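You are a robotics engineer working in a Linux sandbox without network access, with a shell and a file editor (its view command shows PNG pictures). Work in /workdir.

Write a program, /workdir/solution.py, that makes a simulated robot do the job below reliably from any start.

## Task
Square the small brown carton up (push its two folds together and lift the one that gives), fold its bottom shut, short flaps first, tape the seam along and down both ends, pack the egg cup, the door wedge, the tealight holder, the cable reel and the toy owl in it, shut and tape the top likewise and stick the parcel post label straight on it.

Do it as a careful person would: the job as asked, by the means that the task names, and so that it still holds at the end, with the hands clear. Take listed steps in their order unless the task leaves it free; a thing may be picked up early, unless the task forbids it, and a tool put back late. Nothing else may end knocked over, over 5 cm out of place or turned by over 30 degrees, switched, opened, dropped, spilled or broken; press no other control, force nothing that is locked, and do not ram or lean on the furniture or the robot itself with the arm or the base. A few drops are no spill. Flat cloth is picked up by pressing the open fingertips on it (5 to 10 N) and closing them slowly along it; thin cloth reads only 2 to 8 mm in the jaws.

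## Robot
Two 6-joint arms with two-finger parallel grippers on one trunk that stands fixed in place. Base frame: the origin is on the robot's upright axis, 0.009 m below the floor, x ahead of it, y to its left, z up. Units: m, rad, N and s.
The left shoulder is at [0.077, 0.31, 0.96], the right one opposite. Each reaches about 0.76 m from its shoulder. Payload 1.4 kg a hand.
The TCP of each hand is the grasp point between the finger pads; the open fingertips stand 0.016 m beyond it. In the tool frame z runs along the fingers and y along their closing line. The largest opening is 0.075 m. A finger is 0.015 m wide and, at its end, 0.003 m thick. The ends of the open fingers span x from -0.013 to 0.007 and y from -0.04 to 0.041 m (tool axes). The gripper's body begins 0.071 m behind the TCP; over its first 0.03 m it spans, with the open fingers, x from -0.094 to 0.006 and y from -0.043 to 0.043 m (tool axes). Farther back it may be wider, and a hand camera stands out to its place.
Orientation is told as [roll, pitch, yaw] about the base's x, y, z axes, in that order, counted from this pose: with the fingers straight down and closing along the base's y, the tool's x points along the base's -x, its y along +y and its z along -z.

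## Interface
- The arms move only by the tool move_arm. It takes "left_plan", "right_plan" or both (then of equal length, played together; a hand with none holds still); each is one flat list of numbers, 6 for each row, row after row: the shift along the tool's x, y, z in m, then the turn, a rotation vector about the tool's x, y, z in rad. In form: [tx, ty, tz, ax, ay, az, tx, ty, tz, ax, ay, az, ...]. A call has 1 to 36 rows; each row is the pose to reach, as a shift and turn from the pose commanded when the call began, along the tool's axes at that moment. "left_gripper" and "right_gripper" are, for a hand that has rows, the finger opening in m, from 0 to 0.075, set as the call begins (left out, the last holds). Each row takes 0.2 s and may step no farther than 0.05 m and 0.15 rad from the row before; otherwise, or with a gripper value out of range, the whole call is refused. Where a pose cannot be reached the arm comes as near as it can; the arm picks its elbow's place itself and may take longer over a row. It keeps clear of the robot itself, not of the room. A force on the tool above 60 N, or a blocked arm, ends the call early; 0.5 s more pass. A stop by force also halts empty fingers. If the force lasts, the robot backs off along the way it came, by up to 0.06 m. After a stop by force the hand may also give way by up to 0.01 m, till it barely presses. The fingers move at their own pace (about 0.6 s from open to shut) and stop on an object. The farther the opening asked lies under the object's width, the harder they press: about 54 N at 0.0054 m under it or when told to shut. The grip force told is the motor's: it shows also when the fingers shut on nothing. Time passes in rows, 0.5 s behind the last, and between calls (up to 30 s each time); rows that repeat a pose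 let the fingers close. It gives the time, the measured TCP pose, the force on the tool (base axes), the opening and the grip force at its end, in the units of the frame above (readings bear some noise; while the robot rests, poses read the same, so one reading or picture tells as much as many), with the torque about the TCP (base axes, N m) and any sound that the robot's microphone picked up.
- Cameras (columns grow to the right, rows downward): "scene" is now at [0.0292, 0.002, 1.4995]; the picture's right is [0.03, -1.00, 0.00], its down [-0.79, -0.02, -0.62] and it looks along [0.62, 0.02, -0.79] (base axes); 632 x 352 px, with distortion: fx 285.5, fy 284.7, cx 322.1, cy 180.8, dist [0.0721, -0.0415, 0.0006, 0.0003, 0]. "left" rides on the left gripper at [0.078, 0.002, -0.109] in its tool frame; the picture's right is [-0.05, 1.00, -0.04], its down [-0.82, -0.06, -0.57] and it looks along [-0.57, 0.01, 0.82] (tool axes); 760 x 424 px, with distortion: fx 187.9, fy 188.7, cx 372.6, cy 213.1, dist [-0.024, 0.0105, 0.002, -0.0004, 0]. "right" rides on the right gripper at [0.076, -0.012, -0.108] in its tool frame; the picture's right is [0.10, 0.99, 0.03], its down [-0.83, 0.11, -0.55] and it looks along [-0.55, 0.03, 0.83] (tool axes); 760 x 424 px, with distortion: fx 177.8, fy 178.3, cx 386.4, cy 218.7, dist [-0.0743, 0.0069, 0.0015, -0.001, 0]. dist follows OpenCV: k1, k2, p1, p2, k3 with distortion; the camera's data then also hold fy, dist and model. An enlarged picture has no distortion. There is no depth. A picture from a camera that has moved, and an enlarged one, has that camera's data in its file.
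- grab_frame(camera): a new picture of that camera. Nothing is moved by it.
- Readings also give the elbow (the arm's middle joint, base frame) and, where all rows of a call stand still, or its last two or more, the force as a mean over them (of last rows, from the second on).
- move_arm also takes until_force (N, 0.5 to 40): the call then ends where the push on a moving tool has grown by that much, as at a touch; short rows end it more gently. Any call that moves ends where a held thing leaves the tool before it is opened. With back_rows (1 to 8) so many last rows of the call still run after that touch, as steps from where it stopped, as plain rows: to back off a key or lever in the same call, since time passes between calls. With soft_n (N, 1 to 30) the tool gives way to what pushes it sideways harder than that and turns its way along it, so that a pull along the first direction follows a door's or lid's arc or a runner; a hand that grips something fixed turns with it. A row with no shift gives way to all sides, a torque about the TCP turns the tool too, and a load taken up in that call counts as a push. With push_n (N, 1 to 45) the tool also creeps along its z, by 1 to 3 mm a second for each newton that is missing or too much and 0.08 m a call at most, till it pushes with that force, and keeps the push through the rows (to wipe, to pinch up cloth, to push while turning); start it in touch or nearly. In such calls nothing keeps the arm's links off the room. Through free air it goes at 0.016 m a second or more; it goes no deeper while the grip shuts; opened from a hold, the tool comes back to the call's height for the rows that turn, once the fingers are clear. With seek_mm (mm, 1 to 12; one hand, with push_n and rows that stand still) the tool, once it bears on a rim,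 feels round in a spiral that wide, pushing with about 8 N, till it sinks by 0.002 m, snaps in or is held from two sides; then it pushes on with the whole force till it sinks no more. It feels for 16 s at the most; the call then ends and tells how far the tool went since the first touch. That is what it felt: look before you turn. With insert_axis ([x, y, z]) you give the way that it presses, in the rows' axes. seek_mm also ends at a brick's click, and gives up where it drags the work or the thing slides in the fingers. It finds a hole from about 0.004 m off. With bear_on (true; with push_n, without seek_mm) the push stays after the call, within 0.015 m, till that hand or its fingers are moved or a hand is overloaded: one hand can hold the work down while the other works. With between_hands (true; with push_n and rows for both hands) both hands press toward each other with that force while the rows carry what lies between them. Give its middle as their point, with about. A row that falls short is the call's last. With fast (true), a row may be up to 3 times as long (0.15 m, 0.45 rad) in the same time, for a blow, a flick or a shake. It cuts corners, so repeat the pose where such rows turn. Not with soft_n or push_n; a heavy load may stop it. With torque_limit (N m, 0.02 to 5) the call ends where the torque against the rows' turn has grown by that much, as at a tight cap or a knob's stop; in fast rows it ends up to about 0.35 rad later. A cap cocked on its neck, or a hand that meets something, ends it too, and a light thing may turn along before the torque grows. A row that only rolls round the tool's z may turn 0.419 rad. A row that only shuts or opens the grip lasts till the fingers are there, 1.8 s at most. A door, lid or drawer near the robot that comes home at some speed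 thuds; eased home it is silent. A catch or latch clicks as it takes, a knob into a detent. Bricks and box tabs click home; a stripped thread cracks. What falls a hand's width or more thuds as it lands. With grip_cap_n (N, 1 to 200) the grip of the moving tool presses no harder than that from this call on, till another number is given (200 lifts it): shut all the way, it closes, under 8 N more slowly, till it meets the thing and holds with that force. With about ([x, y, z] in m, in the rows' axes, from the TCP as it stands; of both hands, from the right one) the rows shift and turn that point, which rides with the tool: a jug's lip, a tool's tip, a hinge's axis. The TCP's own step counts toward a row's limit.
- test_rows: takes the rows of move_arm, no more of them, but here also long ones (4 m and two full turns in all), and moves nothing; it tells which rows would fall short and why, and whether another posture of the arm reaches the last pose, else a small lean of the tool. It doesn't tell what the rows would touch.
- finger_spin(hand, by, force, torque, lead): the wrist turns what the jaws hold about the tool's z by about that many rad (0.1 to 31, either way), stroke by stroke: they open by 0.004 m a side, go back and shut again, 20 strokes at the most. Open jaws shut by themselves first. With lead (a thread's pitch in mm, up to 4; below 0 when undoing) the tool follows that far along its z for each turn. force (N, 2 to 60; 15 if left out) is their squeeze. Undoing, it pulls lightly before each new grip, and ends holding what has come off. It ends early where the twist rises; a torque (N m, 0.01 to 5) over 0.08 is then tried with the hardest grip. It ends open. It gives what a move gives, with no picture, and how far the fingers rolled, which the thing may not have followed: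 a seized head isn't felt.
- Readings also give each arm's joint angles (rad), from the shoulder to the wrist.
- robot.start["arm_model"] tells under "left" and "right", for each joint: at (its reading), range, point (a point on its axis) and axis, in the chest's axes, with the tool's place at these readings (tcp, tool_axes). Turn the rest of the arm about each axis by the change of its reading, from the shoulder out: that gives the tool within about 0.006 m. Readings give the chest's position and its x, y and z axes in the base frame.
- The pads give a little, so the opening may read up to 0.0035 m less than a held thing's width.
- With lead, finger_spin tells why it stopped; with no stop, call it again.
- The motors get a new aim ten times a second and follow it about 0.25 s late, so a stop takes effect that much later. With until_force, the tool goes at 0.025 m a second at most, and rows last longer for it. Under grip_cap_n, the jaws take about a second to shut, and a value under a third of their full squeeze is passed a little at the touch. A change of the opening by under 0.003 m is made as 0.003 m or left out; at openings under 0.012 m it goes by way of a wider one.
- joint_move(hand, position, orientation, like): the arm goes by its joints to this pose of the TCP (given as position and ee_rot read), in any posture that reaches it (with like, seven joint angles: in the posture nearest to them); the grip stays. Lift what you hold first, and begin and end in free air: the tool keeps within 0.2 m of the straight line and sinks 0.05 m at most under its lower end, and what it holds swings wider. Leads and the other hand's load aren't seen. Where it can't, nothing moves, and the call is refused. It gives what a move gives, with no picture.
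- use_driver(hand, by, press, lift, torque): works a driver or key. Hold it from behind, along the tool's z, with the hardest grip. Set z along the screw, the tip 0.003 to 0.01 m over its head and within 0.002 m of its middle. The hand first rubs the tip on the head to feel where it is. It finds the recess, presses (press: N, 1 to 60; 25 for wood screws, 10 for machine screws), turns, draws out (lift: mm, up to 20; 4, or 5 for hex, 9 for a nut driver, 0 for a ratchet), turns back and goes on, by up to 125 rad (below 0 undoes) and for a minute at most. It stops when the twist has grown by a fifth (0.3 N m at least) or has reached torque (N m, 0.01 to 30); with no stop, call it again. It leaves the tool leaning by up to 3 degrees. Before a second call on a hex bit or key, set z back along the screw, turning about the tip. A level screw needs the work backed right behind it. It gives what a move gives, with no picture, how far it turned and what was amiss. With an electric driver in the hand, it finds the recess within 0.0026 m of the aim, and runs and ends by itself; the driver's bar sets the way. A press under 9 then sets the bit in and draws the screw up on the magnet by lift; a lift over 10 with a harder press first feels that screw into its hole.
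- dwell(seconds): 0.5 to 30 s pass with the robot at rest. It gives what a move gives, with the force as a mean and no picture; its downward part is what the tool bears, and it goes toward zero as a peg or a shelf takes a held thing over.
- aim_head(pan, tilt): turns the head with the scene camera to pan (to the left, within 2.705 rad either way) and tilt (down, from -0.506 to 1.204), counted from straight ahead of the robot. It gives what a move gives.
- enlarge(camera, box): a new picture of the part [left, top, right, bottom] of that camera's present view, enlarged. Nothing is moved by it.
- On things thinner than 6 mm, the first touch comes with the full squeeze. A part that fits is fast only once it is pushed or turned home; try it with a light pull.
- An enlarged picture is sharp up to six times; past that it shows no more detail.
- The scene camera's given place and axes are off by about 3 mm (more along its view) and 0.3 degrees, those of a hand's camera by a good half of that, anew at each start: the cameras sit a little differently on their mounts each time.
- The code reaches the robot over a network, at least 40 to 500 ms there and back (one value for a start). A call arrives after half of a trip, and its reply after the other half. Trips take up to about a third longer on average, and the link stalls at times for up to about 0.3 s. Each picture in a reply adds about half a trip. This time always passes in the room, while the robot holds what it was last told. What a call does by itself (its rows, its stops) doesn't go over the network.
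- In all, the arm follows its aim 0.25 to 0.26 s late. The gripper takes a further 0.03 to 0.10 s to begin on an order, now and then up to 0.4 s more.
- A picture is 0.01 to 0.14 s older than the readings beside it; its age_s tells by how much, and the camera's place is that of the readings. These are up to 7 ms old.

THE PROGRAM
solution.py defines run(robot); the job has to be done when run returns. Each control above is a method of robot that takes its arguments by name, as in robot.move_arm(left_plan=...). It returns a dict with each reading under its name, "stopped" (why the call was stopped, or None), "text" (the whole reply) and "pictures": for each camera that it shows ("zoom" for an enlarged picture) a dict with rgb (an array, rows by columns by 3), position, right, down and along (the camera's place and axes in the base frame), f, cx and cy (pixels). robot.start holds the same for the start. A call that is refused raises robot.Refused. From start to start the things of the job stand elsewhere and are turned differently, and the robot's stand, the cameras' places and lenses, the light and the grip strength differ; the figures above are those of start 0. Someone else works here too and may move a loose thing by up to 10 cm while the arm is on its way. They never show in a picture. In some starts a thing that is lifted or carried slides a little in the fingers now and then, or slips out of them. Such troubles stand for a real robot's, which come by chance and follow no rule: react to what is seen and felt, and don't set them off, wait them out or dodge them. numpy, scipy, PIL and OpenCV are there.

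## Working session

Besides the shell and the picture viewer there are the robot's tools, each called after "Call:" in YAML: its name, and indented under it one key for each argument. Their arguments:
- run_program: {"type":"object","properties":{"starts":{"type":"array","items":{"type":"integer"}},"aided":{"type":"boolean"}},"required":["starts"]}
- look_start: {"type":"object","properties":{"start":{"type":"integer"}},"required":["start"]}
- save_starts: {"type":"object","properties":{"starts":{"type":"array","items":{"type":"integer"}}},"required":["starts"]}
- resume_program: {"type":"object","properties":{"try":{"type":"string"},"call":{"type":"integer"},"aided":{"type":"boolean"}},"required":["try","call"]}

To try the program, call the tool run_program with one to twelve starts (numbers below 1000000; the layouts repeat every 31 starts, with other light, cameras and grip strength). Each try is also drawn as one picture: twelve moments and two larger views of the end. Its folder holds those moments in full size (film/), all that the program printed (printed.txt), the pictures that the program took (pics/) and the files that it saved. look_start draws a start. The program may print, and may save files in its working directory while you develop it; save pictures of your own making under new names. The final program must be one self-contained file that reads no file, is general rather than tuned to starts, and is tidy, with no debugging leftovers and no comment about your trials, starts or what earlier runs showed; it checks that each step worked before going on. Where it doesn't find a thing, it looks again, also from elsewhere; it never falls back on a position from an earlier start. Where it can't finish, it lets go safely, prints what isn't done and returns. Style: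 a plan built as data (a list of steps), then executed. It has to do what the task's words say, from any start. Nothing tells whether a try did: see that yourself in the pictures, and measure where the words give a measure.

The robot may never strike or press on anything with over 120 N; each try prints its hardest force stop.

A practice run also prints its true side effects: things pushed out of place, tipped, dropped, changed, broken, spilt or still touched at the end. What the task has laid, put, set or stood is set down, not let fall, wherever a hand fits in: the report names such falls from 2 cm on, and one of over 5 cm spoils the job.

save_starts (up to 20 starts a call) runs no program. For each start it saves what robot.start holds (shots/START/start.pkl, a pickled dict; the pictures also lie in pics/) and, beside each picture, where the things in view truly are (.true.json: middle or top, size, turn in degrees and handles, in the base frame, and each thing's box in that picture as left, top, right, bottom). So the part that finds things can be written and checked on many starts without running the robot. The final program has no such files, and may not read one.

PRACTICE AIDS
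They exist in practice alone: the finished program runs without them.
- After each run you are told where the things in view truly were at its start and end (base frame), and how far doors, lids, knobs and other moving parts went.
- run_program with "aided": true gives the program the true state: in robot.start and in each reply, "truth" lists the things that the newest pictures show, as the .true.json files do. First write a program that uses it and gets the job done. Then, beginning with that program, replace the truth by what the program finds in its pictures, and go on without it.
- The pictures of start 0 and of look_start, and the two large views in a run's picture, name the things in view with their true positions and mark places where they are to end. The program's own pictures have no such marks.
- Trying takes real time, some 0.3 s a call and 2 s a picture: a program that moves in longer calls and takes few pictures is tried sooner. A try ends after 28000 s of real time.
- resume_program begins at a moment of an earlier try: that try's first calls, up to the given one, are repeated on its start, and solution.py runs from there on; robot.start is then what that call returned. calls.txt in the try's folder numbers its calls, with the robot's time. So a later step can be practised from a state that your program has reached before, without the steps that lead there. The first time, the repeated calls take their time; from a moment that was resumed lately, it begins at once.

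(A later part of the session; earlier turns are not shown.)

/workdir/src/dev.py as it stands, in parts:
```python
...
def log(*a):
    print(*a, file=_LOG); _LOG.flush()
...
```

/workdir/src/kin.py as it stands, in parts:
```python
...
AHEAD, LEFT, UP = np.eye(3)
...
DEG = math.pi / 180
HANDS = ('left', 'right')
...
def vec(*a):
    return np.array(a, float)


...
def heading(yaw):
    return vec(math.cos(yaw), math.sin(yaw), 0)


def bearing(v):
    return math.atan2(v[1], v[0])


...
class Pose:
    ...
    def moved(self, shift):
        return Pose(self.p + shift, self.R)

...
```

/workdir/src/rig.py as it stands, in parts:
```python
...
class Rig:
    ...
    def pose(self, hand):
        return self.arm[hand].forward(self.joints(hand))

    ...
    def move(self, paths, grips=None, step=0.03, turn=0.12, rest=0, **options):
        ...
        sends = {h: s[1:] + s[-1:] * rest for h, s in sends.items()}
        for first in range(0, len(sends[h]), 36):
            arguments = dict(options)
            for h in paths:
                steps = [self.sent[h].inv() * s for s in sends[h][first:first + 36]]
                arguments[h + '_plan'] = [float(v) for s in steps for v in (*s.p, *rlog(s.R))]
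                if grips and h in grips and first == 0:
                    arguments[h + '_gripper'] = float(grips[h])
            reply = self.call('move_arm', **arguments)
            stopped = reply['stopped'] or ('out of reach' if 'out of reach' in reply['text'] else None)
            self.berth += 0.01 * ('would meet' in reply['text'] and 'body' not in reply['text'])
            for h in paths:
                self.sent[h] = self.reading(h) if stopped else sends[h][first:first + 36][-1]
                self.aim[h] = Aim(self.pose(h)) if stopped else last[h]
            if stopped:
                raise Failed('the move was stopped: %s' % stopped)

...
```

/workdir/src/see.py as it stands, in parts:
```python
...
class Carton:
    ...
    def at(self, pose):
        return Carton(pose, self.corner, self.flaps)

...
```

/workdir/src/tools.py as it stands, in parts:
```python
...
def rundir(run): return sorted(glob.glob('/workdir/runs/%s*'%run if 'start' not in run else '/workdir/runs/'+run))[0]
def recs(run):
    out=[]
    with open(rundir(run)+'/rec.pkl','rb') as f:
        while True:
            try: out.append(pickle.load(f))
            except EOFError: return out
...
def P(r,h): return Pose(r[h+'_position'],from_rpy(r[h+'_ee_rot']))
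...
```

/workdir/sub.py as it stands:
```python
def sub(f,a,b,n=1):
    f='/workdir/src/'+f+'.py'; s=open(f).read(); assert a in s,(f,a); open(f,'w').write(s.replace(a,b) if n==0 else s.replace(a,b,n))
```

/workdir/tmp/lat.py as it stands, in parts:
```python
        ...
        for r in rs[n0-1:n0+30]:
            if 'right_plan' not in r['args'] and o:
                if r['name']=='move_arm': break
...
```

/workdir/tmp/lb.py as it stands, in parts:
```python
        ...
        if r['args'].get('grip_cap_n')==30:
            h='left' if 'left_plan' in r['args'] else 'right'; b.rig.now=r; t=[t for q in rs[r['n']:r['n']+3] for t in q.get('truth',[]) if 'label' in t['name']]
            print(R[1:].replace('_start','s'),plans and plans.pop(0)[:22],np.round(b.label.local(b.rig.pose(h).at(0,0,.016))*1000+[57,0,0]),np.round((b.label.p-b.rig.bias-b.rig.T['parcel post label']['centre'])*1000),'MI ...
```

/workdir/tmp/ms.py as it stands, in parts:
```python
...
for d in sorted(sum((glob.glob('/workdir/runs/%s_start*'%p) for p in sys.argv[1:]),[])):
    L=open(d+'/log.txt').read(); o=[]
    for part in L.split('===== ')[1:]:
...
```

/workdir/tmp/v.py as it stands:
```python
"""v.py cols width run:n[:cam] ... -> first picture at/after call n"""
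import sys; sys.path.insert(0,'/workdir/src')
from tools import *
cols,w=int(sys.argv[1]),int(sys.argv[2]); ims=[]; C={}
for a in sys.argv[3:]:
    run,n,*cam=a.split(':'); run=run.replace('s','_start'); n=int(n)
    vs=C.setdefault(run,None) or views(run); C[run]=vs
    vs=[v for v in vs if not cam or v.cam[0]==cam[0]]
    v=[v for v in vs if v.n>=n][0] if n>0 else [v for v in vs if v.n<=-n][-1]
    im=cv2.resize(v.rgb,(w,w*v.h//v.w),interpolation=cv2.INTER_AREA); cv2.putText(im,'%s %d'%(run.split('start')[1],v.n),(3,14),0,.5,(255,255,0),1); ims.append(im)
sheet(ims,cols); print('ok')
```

View /workdir/tmp/a.png

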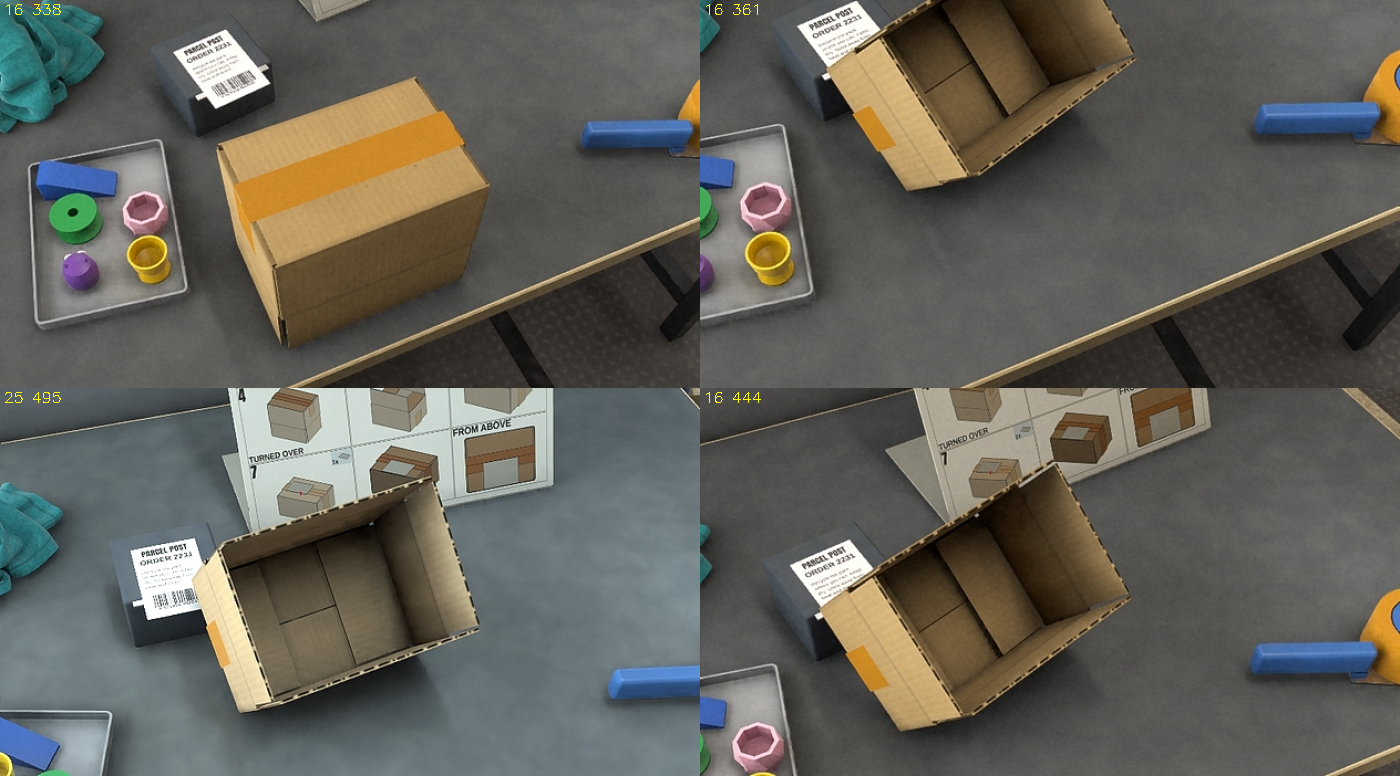

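```bash
cd /workdir && sed -n 76,110p src/dev.py | cut -c1-420; for r in 066 067 068; do for d in runs/${r}_start*; do echo -n "$(basename $d) "; ./lg $(basename $d) 200 | grep -a '^>> (5' | head -1; echo; done; done | grep -a '>>' | cut -c1-150
```

```text
                    w = r['args'][h + '_plan'][-6:]; g.aim[h] = Aim(g.pose(h))
                    g.sent[h] = g.reading(h) if r['stopped'] or 'out of reach' in r['text'] else Pose(*r['sent'][h]) * Pose(w[:3], rotv(w[3:]))
    return state
def state(b,tag=''):
    g=b.rig; c=g.T.get('carton'); log('>>',tag,*[np.round(g.force(h),1) for h in HANDS],*((c['centre'],c['yaw'],c['tilt'],angles(g)) if c else ()))
def compare(b,first=False):
    g=b.rig; t=g.T.get('carton'); c=b.carton
    if not t: return
    if first: g.bias=c.pose.p-(vec(*t['centre'])+0.075*heading(t['yaw']*DEG)+[0,0,.0043]); log('bias',np.round(g.bias*1000,1))
    else: log('  true',np.round((c.pose.p-g.bias-t['centre'])*1000),t['yaw'],t['tilt'],angles(g))
def true_item(b,name):
    t=b.rig.T.get(name); return t and (np.round(b.carton.pose.local(t['centre']+b.rig.bias),3),t['tilt'])
def begin_step(b,name):
    log('=====',name,'attempt',b.attempt,'call',getattr(b.rig,'n',0),'t',b.rig.now['clock'],'cpu %.0f'%time.process_time())
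    if b.attempt==0 and hasattr(b.rig,'n') and name!='let go':
        b.index+=1; pickle.dump(_plain(b),open('ck_%d.pkl'%b.rig.n,'wb'))
    if b.index>=STOP or b.fails>=FAILS: raise SystemExit
def failed_step(b,trouble):
    log('XXXXX',trouble,'call',b.rig.n); b.fails+=1
    if not isinstance(trouble,Failed):
        import traceback; log(traceback.format_exc())
    if b.carton: b.view_of(b.carton.pose.p,.42); state(b)
_require=require
def require(ok,trouble):
    if not ok and any(s in trouble for s in SOFT): log('SOFT',trouble)
    else: _require(ok,trouble)
def dev_begin(b,plan):
    b.index=b.fails=0
    if RESUME:
        robot=b.rig.robot; b=restore(*RESUME); b.rig.robot=robot; del plan[:b.index]; b.index-=1; b.fails=0; b.rig.__dict__.setdefault('random',np.random.default_rng(0)); b.__dict__.setdefault('lane',0.0)
    return b
def log_choice(hand,o,cost,costs):
    import sys; f=sys._getframe(2); n=f.f_code.co_name
    if n=='lead_by_flap': return
    if n!='plan_label' and f.f_back.f_code.co_name not in('pass_over','<dictcomp>'): log('choose',n,hand[0],np.round(o,2).tolist(),'%.2f'%cost,np.round(costs,1) if cost>1 else '')
067_start0 >> (5, [([2, -1, 3]), ([-3, 7, 5])]) [-0.4 -8 2.1] [1.4 6.3 0 ] [0.473, -0.244, 0.751] 87.0 0
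067_start1 >> (5, [([1, -14, 49]), ([-9, 28, 2])]) [0.4 -2.9 -3 ] [-1.6 -0.7 0.2] [0.502, -0.206, 0.74] 145.0 0
067_start10 >> (5, [([-1, 1, 6]), ([-2, 1, 4])]) [0.2 -9 0.4] [0 8.9 -0.2] [0.456, -0.246, 0.739] 89.0 2
067_start11 >> (5, [([1, 2, 6]), ([0, 1, 4])]) [0.1 -9.6 0.7] [0.1 7.9 0.1] [0.454, -0.247, 0.734] 90.0 2
067_start12 >> (5, [([-1, -17, 35]), ([-9, 25, 3])]) [-0.2 -0.1 -2.1] [-0.2 -1 -0.3] [0.546, -0.197, 0.734] 117.0 0
067_start14 >> (5, [([-11, -20, 41]), ([-8, 25, 2])]) [0.3 -0.4 -2 ] [0.5 0.4 -0.4] [0.406, -0.259, 0.741] 107.0 0
067_start16 >> (5, [([-3, 0, 4]), ([-2, 8, 5])]) [0.4 -7.9 0.5] [-1 5.2 0.2] [0.44, -0.225, 0.747] 93.0 1
067_start3 >> (5, [([-4, 0, 7]), ([-1, 1, 6])]) [0.4 -8.5 0.6] [1 8.5 -1.1] [0.441, -0.244, 0.746] 90.0 0
067_start4 >> (5, [([-7, -19, 35]), ([0, 18, 30])]) [0 -1.2 -3 ] [1.9 1.5 -5.1] [0.502, -0.24, 0.748] 115.0 5
067_start6 >> (5, [([-4, -3, 3]), ([-2, 2, 4])]) [0.7 -7.2 0.9] [0.9 8.3 -0.8] [0.433, -0.253, 0.747] 92.0 0
067_start9 >> (5, [([-5, -3, 4]), ([-4, 3, 7])]) [1.2 -6.6 1 ] [1.4 8.2 -1.8] [0.438, -0.332, 0.738] 101.0 1
068_start0 >> (5, [([6, 1, 5]), ([-4, 7, 2])]) [-1.3 -9.5 0.5] [0.9 7.7 -0.2] [0.488, -0.248, 0.763] 85.0 5
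068_start1 >> (5, [([11, -1, 41]), ([-1, 6, 10])]) [-0.6 -10.2 -3.8] [-0.1 7.7 -1.1] [0.527, -0.268, 0.803] 90.0 34
068_start16 >> (5, [([2, -4, 50]), ([0, 4, 12])]) [2.5 -11.8 -5.3] [0.3 8.3 -2.7] [0.548, -0.21, 0.831] 102.0 48
068_start17 >> (5, [([-8, -4, 10]), ([1, 3, 11])]) [0.9 -7.9 -1.3] [0.5 8.4 -1.6] [0.447, -0.243, 0.744] 92.0 0
068_start18 >> (5, [([-3, -3, 7]), ([-2, 2, 3])]) [0.4 -8.5 0.9] [1.3 9.2 -0.7] [0.464, -0.238, 0.745] 90.0 2
068_start20 >> (5, [([-6, -4, 10]), ([-3, 2, 1])]) [0.3 -7.7 -0.3] [1.1 9.2 -0.1] [0.448, -0.246, 0.746] 89.0 0
068_start21 >> (5, [([-5, -4, 7]), ([-2, 0, 2])]) [0.2 -7.9 0.5] [0.9 9.9 0 ] [0.451, -0.248, 0.74] 89.0 0
068_start25 >> (5, [([12, 0, 27]), ([-6, 8, -2])]) [0.1 -10.6 -3.2] [-0.6 7.1 1.2] [0.566, -0.249, 0.868] 90.0 90
068_start26 >> (5, [([3, -2, 5]), ([-1, 6, 5])]) [-1 -8.5 1.2] [0.3 7.3 -0.2] [0.461, -0.245, 0.757] 87.0 3
068_start27 >> (5, [([-1, -2, 7]), ([-3, 3, 1])]) [-0.1 -8.5 -0.6] [0.3 9.3 0 ] [0.456, -0.241, 0.74] 91.0 1
```

```bash
cd /workdir && ./lg 068_start25 160 | awk '/turn the carton over/,0' | grep -av '^carton' | head -24; python3 - <<'E'
import cv2,numpy as np
a=[cv2.imread('/workdir/runs/068_start%d/film.png'%s) for s in (16,25)]
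print(a[0].shape)
h=a[0].shape[0]
cv2.imwrite('/workdir/tmp/a.png',np.vstack([i[int(h*.58):] for i in a]))
E
```

```text
===== turn the carton over attempt 0 call 370 t 1284.7 cpu 44
 true [-78 -7 -1] 95.0 90
quarter turns 0
 true [-78 -7 -1] 95.0 90
steer 2.9 l 0,0,0,0,0,0 r 1,1,1,1,1,1
>> (0, [([3, -3, 17]), ([-2, 3, -3])]) [1.5 -9.5 -1.1] [-1 8.1 0.7] [0.56, -0.186, 0.864] 95.0 90
>> (5, [([12, 0, 27]), ([-6, 8, -2])]) [0.1 -10.6 -3.2] [-0.6 7.1 1.2] [0.566, -0.249, 0.868] 90.0 90
 true [-31 -8 -49] 92.0 90
quarter turns 0
 true [-78 -3 -1] 92.0 90
 true [-78 -3 -1] 92.0 90
quarter turns 0
 true [-78 -3 -1] 92.0 90
XXXXX the carton has not turned over call 385
>> [-1.8 -0.5 -5.6] [-0.5 0 0.4] [0.562, -0.246, 0.863] 92.0 90
 true [-78 -3 -1] 92.0 90
===== turn the carton over attempt 1 call 388 t 1327.7 cpu 47
 true [-78 -3 -1] 92.0 90
quarter turns 0
 true [-78 -3 -1] 92.0 90
steer 0.7 l 0,0,0 r 1,1,2
 true [-78 -3 -1] 93.0 90
steer 3.7 l 1,1,0,1,1,1 r 1,2,1,1,2,1
>> (0, [([2, -3, 17]), ([-3, 3, -3])]) [1.1 -10.4 -0.5] [0 8.6 0.4] [0.545, -0.195, 0.864] 93.0 90
(1000, 1280, 3)
```

View /workdir/tmp/a.png

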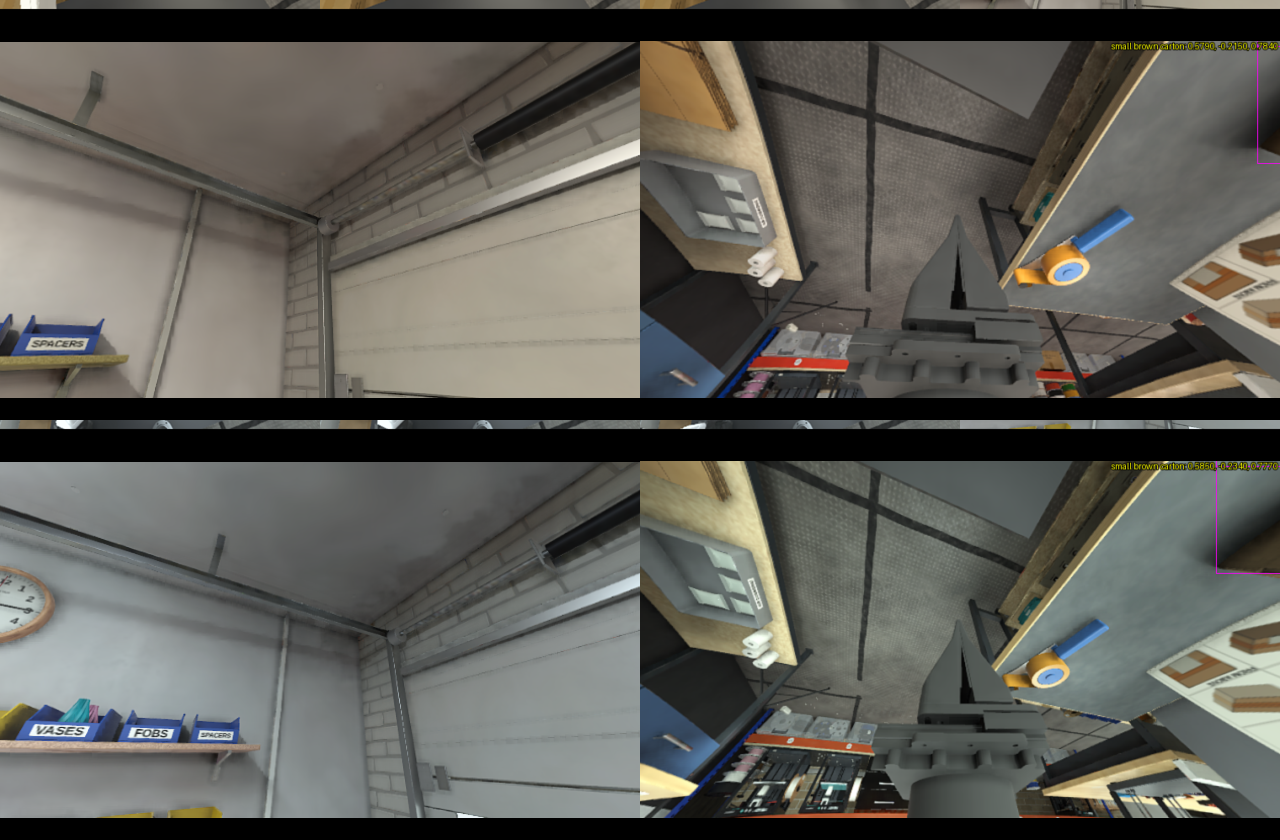

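```bash
cd /workdir && ./lg 068_start25 160 | awk '/turn the carton over attempt 1/,0' | grep -a '^>>' | head -4; python3 tmp/v.py 2 700 068s16:350:l 068s16:350:r 068s25:410:l 068s25:410:r
```

```text
>> (0, [([2, -3, 17]), ([-3, 3, -3])]) [1.1 -10.4 -0.5] [0 8.6 0.4] [0.545, -0.195, 0.864] 93.0 90
>> (5, [([21, -9, 88]), ([-6, 13, 0])]) [1 -12.1 -6.7] [-0.4 5.5 0.3] [0.555, -0.24, 0.85] 90.0 52
>> [-0.6 -0.1 -3.1] [0.4 -0.2 2.1] [0.585, -0.234, 0.777] 98.0 51
>> [-1.1 0.1 -1.5] [-0.5 0 -0.3] [0.585, -0.234, 0.777] 98.0 51
ok
```

View /workdir/tmp/a.png

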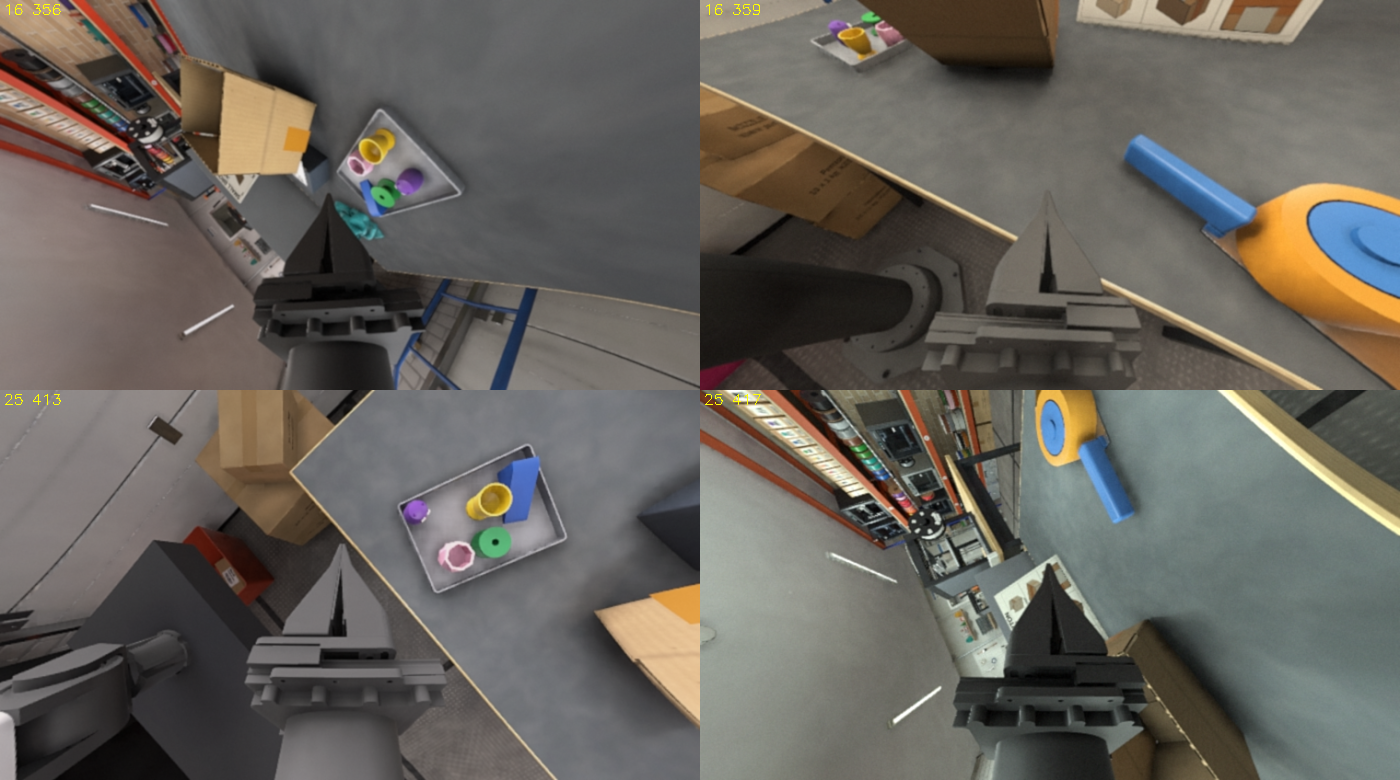

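```bash
cd /workdir && sed -n 1,127p src/touch.py; cat tmp/ck.py; sed -n 34,62p src/tools.py
```

```text
from find import *  # LOCAL

# ---------------------------------------------------------------- choosing how to hold the hands

TIP = vec(0, 0, 0.011)
TIP_RADIUS = 0.006
UNREACHED = 1000.0


def all_turns(spacing=14 * DEG):
    """Tool axes, evenly spread, with the fingers anywhere from straight down to level."""
    turns = []
    for tilt in np.arange(0.5, 7) * spacing:
        for yaw in np.linspace(-math.pi, math.pi, round(2 * math.pi * math.sin(tilt) / spacing), endpoint=False):
            z = leaning(heading(yaw), tilt)
            turns += [axes(z, rot(z, roll) @ -heading(yaw)) for roll in np.arange(16) * math.pi / 8]
    return np.array(turns)


TURNS = all_turns()


def shortfall(value, wanted):
    return np.maximum(1 - value / wanted, 0) ** 2


def strain(rig, hand, p, R, opening=0.0, boxes=(), ignore=()):
    """The postures for these poses, and how awkward each is: near the arm's limits, these boxes or anything else.

    The fingertips may touch the boxes. The rig's whim makes a repeated attempt choose differently."""
    q, slack = rig.arm[hand].solve(p, R)
    cost, kept = np.full(len(q), UNREACHED), slack > 0.02
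    if kept.any():
        cost[kept] = 1.5 * shortfall(slack[kept], 0.3) + 2 * shortfall(rig.room(hand, q[kept], opening, ignore), 0.02)
    if kept.any() and boxes:
        middles, radii = rig.balls(hand, q[kept], opening)
        gaps = np.min([box.distance(middles) for box in boxes], 0) - radii
        cost[kept] += shortfall(gaps[:, np.r_[2:9, 11:18]].min(1), 0.008) + 2 * shortfall(gaps[:, 18:].min(1), 0.02)
    return q, cost + rig.whim * rig.random.random(len(q))


def rate(rig, hand, options, poses, opening=0.0, scenes=None, ignore=()):
    """The options' own costs, with how ill poses(*option) suit the arm added to them."""
    costs = []
    for k, column in enumerate(zip(*(poses(*option) for option in options))):
        p, R = np.array([pose.p for pose in column]), np.array([pose.R for pose in column])
        costs.append(strain(rig, hand, p, R, opening, scenes[k] if scenes else (), ignore)[1])
    rig.costs = np.array(costs)  # DEV
    return np.max(costs, 0) + 0.3 * np.mean(costs, 0) + list(options.values())


def choose(rig, hand, options, *rating):
    """The best rated of the options, and its cost."""
    total = rate(rig, hand, options, *rating)
    log_choice(hand, list(options)[total.argmin()], total.min(), rig.costs[:, total.argmin()])  # DEV
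    return list(options)[total.argmin()], total.min()


class Touch:
    """The shut fingers push on a point: with their tips, or with a flank just behind the tips if it is on an edge.

    With a twist, they should have turned so far about their push since the touch before."""
    FLANKS = unit([[-.72, .1, -.69], [-.72, -.1, -.69], [0, .2, -1], [0, -.2, -1]])

    def __init__(self, point, force, on_edge=False, twist=0.0):
        self.point, self.force, self.on_edge, self.twist = point, force, on_edge, twist

    def choices(self, rig, hand, boxes, ignore, keep=400):
        """The best poses for it, with their postures, balls and costs."""
        p = self.point - TIP_RADIUS * unit(self.force) - TURNS @ TIP
        q, cost = strain(rig, hand, p, TURNS, 0.0, boxes, ignore)
        push = unit(self.force) @ TURNS
        cost += 5 * (push @ self.FLANKS.T).max(1) ** 2 + 0.3 * (1 + TURNS[:, 2, 2]) if self.on_edge else 0.3 * (1 - push[:, 2])
        best = np.argsort(cost)[:keep]
        if cost[best[0]] >= UNREACHED:
            raise Failed('the %s arm cannot reach there' % hand)
        middles, radii = rig.balls(hand, q[best], 0.0)
        return dict(touch=self, p=p[best], R=TURNS[best], q=q[best], cost=cost[best], middles=middles, radii=radii)


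def cheapest(rig, choices, others):
    """The cheapest smooth way through the stages' choices that stays off the other arm's balls."""
    total, steps = 0, []
    for k, choice in enumerate(choices):
        if k:
            sums = total + 2 * (((choice['q'][:, None] - choices[k - 1]['q']) * [1, .5, .5, 1, 1, .6]) ** 2).sum(-1)
            if choice['touch'].twist:
                swept = np.cross(unit(choice['touch'].force), choices[k - 1]['R'], axisb=1, axisc=1)
                sums += 6 * (np.einsum('iab,jab->ij', choice['R'], swept) / 2 - choice['touch'].twist) ** 2
            steps.append(sums.argmin(1))
            total = sums.min(1)
        total = total + choice['cost']
        if others:
            total = total + 3 * shortfall(rig.apart((choice['middles'], choice['radii']), others[k]), 0.055)
    picks = [int(total.argmin())]
    for step in steps[::-1]:
        picks.insert(0, step[picks[0]])
    return total.min(), picks


def steer(rig, touches, scenes, ignore=()):
    """An aim for each touch of one hand or both; scenes holds the boxes that are about at each."""
    ignore = ('carton', *ignore) + (('arm',) if len(touches) == 2 else ())
    choices = {h: [t.choices(rig, h, boxes, ignore) for t, boxes in zip(touches[h], scenes)] for h in touches}
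    results = []
    for order in itertools.permutations(touches):
        picks, costs, others = {}, {}, None
        for h in order * len(order):
            costs[h], picks[h] = cheapest(rig, choices[h], others)
            others = [(c['middles'][i], c['radii']) for c, i in zip(choices[h], picks[h])]
        results.append((sum(costs.values()), picks))
    picks = min(results, key=lambda r: r[0])[1]
    log('steer %.1f' % min(r[0] for r in results), *[h[0] + ' ' + ','.join('%.0f' % (10 * c['cost'][i]) for c, i in zip(choices[h], picks[h])) for h in touches])  # DEV
    return {h: [Aim(Pose(c['p'][i], c['R'][i]), t.force) for t, c, i in zip(touches[h], choices[h], picks[h])]
            for h in touches}


def eased(aim, gap=0.0):
    """An aim without its force, drawn back by this gap."""
    return aim.moved(-gap * unit(aim.force))


def fingertips(point, z, x):
    """The pose with the ends of the fingers at this point."""
    return Pose(point, axes(z, x)).back(0.016)


"""load a checkpoint with the present solution.py: g (globals), b (bench)"""
import sys,os,runpy
sys.path.insert(0,'/workdir/src')
from tools import *
os.makedirs('/workdir/tmp/w',exist_ok=True); os.chdir('/workdir/tmp/w')
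G=runpy.run_path('/workdir/solution.py'); g=G['run'].__globals__
g['log']=print
def ck(run,n):
    b=g['restore'](run.replace('s','_start'),n); b.rig.whim=0; b.__dict__.setdefault('lane',0.); return b
def rundir(run): return sorted(glob.glob('/workdir/runs/%s*'%run if 'start' not in run else '/workdir/runs/'+run))[0]
def recs(run):
    out=[]
    with open(rundir(run)+'/rec.pkl','rb') as f:
        while True:
            try: out.append(pickle.load(f))
            except EOFError: return out
def short(n): return n.replace('small brown carton ', '').replace('small brown ', '')
def views(run):
    """all pictures of a run, with .n (call), .cam, .now (readings), .T (truth so far)"""
    fs=[f for f in sorted(glob.glob(rundir(run)+'/pics/*.png'),key=lambda f:int(os.path.basename(f).split('_')[0])) if not os.path.basename(f).startswith('000')]
    rs=recs(run); k=sum(r['name'] in('grab_frame','enlarge') for r in rs)
    out=[];now=None;T={}
    metas=[(f,json.load(open(f[:-4]+'.json'))) for f in fs]; i=0
    for r in rs:
        if 'left_position' in r: now=r
        for t in r.get('truth',[]): T[short(t['name'])]=dict(t,n=r['n'])
        if r['name'] in('grab_frame','enlarge'):
            c=list(r['cams'].values())[0]
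            j=next((j for j in range(i,len(metas)) if abs(metas[j][1]['f']-c['f'])<.01 and abs(metas[j][1]['cx']-c['cx'])<.01 and np.allclose(metas[j][1]['position'],c['position'],atol=1e-5)),None)
            if j is None: continue
            i=j+1
            v=load(metas[j][0]); v.n=r['n']; v.cam=r['args']['camera']; v.now=now; v.T=dict(T); v.zoom=r['name']=='enlarge'
            if v.cam in HANDS and now:
                v.mount=P(now,v.cam).inv()*v.pose; v.q=ARM[v.cam].joints(now[v.cam+'_joint angles']); v.pose=ARM[v.cam].forward(v.q+r['offset'][v.cam])*v.mount
            if now: v.arms=arms_of(now,r['offset'])
            out.append(v)
    return out
def P(r,h): return Pose(r[h+'_position'],from_rpy(r[h+'_ee_rot']))
```

```bash
cd /workdir && cat > tmp/tw.py <<'E'
from ck import *
import re,math
for run in sys.argv[1:]:
    r=run.replace('s','_start')
    m=re.search(r'===== turn the carton over attempt 0 call (\d+)',open(rundir(r)+'/log.txt').read())
    if not m: continue
    n=int(m.group(1))
    rs=[x for x in recs(r) if x['n']>n and x['name']=='move_arm' and 'left_plan' in x['args'] and 'right_plan' in x['args']]
    lg=open(rundir(r)+'/log.txt').read()
    i=lg.index('>> (0,'); j=lg.index('>> (5,')
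    ns=[int(k) for k in re.findall(r'^#(\d+) ',lg[i:j],re.M)]
    allr={x['n']:x for x in recs(r)}
    prev=max(k for k in allr if k<ns[0] and 'left_position' in allr[k])
    out=[]
    for h in HANDS:
        out.append(np.round(g['rlog'](P(allr[ns[-1]],h).R@P(allr[prev],h).R.T)*57.3).tolist())
        out.append(np.round(P(allr[prev],h).p,3).tolist())
    print(run,ns,*out)
E
cd tmp && python3 tw.py 068s0 068s1 068s16 068s25 068s17 068s18 068s26 067s1 067s12 067s14 067s4 067s16 2>&1 | tail -14
```

```text
068s0 [360] [5.0, 46.0, 0.0] [0.446, -0.059, 0.882] [56.0, 84.0, -49.0] [0.428, -0.311, 0.878]
068s1 [335] [-1.0, 40.0, 8.0] [0.402, -0.083, 0.878] [58.0, 82.0, -50.0] [0.402, -0.335, 0.87]
068s16 [348] [-17.0, 60.0, 8.0] [0.393, -0.048, 0.879] [34.0, 95.0, -51.0] [0.424, -0.294, 0.861]
068s25 [377] [3.0, 44.0, -1.0] [0.428, -0.074, 0.89] [31.0, 95.0, -51.0] [0.457, -0.322, 0.861]
068s17 [338] [2.0, 65.0, 12.0] [0.337, -0.063, 0.88] [36.0, 95.0, -46.0] [0.358, -0.312, 0.872]
068s18 [331] [4.0, 66.0, 14.0] [0.34, -0.055, 0.876] [35.0, 95.0, -48.0] [0.348, -0.309, 0.869]
068s26 [326] [6.0, 45.0, 1.0] [0.418, -0.061, 0.87] [31.0, 93.0, -54.0] [0.391, -0.308, 0.869]
Traceback (most recent call last):
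  File "/workdir/tmp/tw.py", line 10, in <module>
    i=lg.index('>> (0,'); j=lg.index('>> (5,')
ValueError: substring not found
```

```bash
cd /workdir && cat > tmp/e.py <<'E'
from sub import sub
sub('handle','''near the robot's side; its weight and their twist lay it over."""
    rig, carton = bench.rig, bench.carton
    axis, pivot = heading(bearing(carton.pose.R[:, 0])), vec(0, -0.036, -0.003)
    poses = []
    for share, angle, rise in ((0, 0, 0), (0.2, 12, 0.03), (0.5, 45, 0.06), (0.8, 80, 0.06), (0.9, 90, 0.025), (1, 90, -0.01)):
        turned = carton.pose.turned(axis, -angle * DEG, carton.pose.at(pivot))
        poses.append(turned.moved(np.r_[share * (spot[:2] - carton.pose.at(pivot)[:2]), rise]))
''','''near the robot's side; its weight and their twist lay it over.

    It comes down going forward, so that the table sweeps its flaps back if it has not turned all the way."""
    rig, carton = bench.rig, bench.carton
    axis, pivot = heading(bearing(carton.pose.R[:, 0])), vec(0, -0.041, -0.003)
    poses = []
    for share, short, angle, rise in ((0, 0, 0, 0), (0.2, 0.016, 12, 0.035), (0.7, 0.056, 45, 0.07), (1, 0.08, 80, 0.07), (1, 0.07, 90, 0.025),
                                      (1, 0, 90, -0.01)):
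        turned = carton.pose.turned(axis, -angle * DEG, carton.pose.at(pivot))
        poses.append(turned.moved(np.r_[share * (spot[:2] - carton.pose.at(pivot)[:2]), rise] - short * AHEAD))
''')
sub('handle','9.5 * side * axis','9.2 * side * axis')
sub('handle','vec(max(0.455, bench.spot[0]), bench.spot[1] - 0.06)','vec(max(0.455, bench.spot[0] + 0.01), bench.spot[1] - 0.06)')
E
PYTHONPATH=. python3 tmp/e.py; for s in 22 24; do ./lg 068_start$s 170 | grep -av '^carton\|^ true' | awk '/XXXXX/&&!f{f=1} f' | cut -c1-170 | tail -42; done
```

```text
choose move_gun 1 [0.420 -0.620 0.761 58.0] [-25 -32 1] [-25.0, 0.0, 1.0] 11.77 [10.1 14.8 0 ]
gun [0.444 -0.864 0.761 -125.5] 1.38 [1114, 9960]
gun [0.455 -0.865 0.761 -125.2] 1.44 [1522, 15699]
hover tape gun [10 -1 0] 0.3
take right tape gun 0.036 0.023 [3 -3 8]
XXXXX the tape gun is not in the hand call 271
>> [0.2 0.2 0 ] [0.7 -1.2 -1.9] [0.304, -0.186, 0.856] -93.0 90
===== tape the bottom seam from one end attempt 3 call 276 t 895.3 cpu 57
gun [0.448 -0.866 0.761 -124.4] 1.38 [1042, 10203]
choose move_gun 11 [0.420 -0.595 0.761 -90.0] [5 292 1] [5.0, 292.0, 1.0] 9.23 [5.1 14.8 2.5]
gun [0.448 -0.866 0.761 -124.5] 1.37 [1105, 10123]
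gun [0.619 -0.817 0.761 -44.6] 0.83 [243, 2093]
hover tape gun [114 44 0] 79.9
XXXXX the tape gun has been moved call 280
>> [0.3 0.1 -0.4] [1.2 -0.1 0 ] [0.304, -0.186, 0.856] -93.0 90
===== tape the bottom seam from one end attempt 3 call 285 t 918.3 cpu 67
gun [0.448 -0.866 0.761 -124.2] 1.39 [1068, 6740]
choose move_gun 1 [0.420 -0.620 0.761 58.0] [-25 -32 1] [-25.0, 0.0, 1.0] 11.81 [10.1 14.8 0 ]
gun [0.448 -0.866 0.761 -124.2] 1.38 [1096, 10188]
gun [0.459 -0.868 0.761 -123.9] 1.44 [2251, 15199]
hover tape gun [11 -2 0] 0.4
take right tape gun 0.035 0.023 [0 -3 8]
XXXXX the tape gun is not in the hand call 294
>> [0.4 0.1 0 ] [0 0.2 -0.5] [0.304, -0.186, 0.856] -93.0 90
===== tape the bottom seam from one end attempt 3 call 299 t 948.1 cpu 78
gun [0.450 -0.866 0.761 -124.0] 1.38 [1027, 9831]
choose move_gun 1 [0.420 -0.620 0.761 58.0] [-25 -32 1] [-25.0, 0.0, 1.0] 11.78 [10.3 14.8 0 ]
gun [0.451 -0.867 0.761 -123.3] 1.38 [1051, 9994]
gun [0.461 -0.869 0.761 -123.1] 1.44 [2788, 15723]
hover tape gun [10 -3 0] 0.2
take right tape gun 0.036 0.023 [0 -4 6]
XXXXX the tape gun is not in the hand call 308
>> [0.5 0 0.4] [0.2 0.1 -1.7] [0.304, -0.186, 0.856] -93.0 90
===== tape the bottom seam from one end attempt 3 call 313 t 978.1 cpu 90
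gun [0.451 -0.868 0.761 -123.8] 1.38 [1068, 10063]
choose move_gun 11 [0.420 -0.595 0.761 -90.0] [5 292 1] [5.0, 292.0, 1.0] 9.28 [5.2 15.4 2.7]
gun [0.451 -0.869 0.761 -123.6] 1.37 [1096, 10076]
gun [0.622 -0.817 0.761 -43.4] 0.81 [0, 2001]
hover tape gun [115 45 0] 80.2
XXXXX the tape gun has been moved call 317
>> [0.3 0 -0.3] [1.1 -0.2 0.6] [0.304, -0.186, 0.856] -93.0 90
===== let go attempt 0 call 318 t 993.3 cpu 100
gun [0.393 -0.593 0.773 56.1] 0.95 [0, 583]
gun [0.391 -0.597 0.773 59.4] 0.97 [0, 675]
gun [0.396 -0.598 0.773 59.5] 1.49 [0, 13028]
hover tape gun [6 -1 0] 0.2
take right tape gun 0.021 0.023 [1 -1 0]
choose lay_strip l [10, 35] 0.52 
 !! heard: thud | stopped in row 16 (right hand): the held thing left the tool; the commanded pose is now the measured one
XXXXX the move was stopped: stopped in row 16 (right hand): the held thing left the tool; the commanded pose is now the measured one call 416
>> [-0.8 1.6 3.2] [0.2 0 -4.6] [0.288, -0.186, 0.869] -91.0 90
===== tape the bottom seam from one end attempt 3 call 421 t 1284.0 cpu 64
gun [0.372 -0.801 0.775 | -90.0 22.0 -99.4] 0.84 [0, 755]
choose move_gun 1 [0.400 -0.600 0.773 58.0] [-5 32 1] [-5.0, 0.0, 1.0] 1.49 [1.9 4.5 0 ]
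gun [0.370 -0.802 0.775 | -90.0 22.0 -100.1] 0.87 [0, 1167]
gun [0.428 -0.803 0.775 | -90.0 22.0 -80.7] 1.47 [1627, 9451]
hover tape gun [44 1 0] 19.4
XXXXX the tape gun has been moved call 425
>> [1.1 -0.4 -1.4] [1.1 -0.8 0.7] [0.288, -0.186, 0.869] -91.0 90
===== tape the bottom seam from one end attempt 3 call 429 t 1294.1 cpu 66
gun [0.371 -0.802 0.775 | -90.0 22.0 -100.0] 1.02 [0, 1505]
choose move_gun 1 [0.400 -0.600 0.773 58.0] [-5 32 1] [-5.0, 0.0, 1.0] 1.03 [1.6 4 0 ]
gun [0.399 -0.801 0.775 | -90.0 22.0 -90.1] 1.21 [0, 2313]
gun [0.426 -0.803 0.775 | -90.0 22.0 -82.3] 1.45 [1710, 10062]
hover tape gun [21 -1 0] 7.8
XXXXX the tape gun has been moved call 433
>> [1.3 0.1 0.6] [0.7 0.3 0.6] [0.288, -0.186, 0.869] -91.0 90
===== tape the bottom seam from one end attempt 3 call 437 t 1306.0 cpu 69
gun [0.399 -0.801 0.775 | -90.0 22.0 -89.9] 1.21 [0, 2258]
choose move_gun 1 [0.400 -0.600 0.773 58.0] [-15 24 1] [-15.0, 0.0, 1.0] 1.58 [1.4 4.6 0 ]
gun [0.398 -0.802 0.775 | -90.0 22.0 -90.0] 1.25 [0, 2355]
gun [0.425 -0.804 0.775 | -90.0 22.0 -81.6] 1.47 [2595, 11368]
hover tape gun [21 -2 0] 8.4
XXXXX the tape gun has been moved call 441
>> [1.1 -0.2 -0.1] [1.5 -1 0.8] [0.288, -0.186, 0.869] -91.0 90
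===== tape the bottom seam from one end attempt 3 call 446 t 1317.9 cpu 72
gun [0.371 -0.803 0.775 | -90.0 22.0 -100.1] 1.06 [0, 1626]
choose move_gun 1 [0.400 -0.600 0.773 58.0] [-5 32 1] [-5.0, -8.0, 1.0] 1.65 [1.9 4.6 0 ]
gun [0.398 -0.802 0.775 | -90.0 22.0 -90.2] 1.24 [0, 2409]
gun [0.427 -0.802 0.775 | -90.0 22.0 -81.8] 1.45 [1835, 10060]
hover tape gun [23 0 0] 8.4
XXXXX the tape gun has been moved call 450
>> [1.7 -0.2 -0.6] [1 0 0.3] [0.288, -0.186, 0.869] -91.0 90
===== let go attempt 0 call 451 t 1324.2 cpu 74
```

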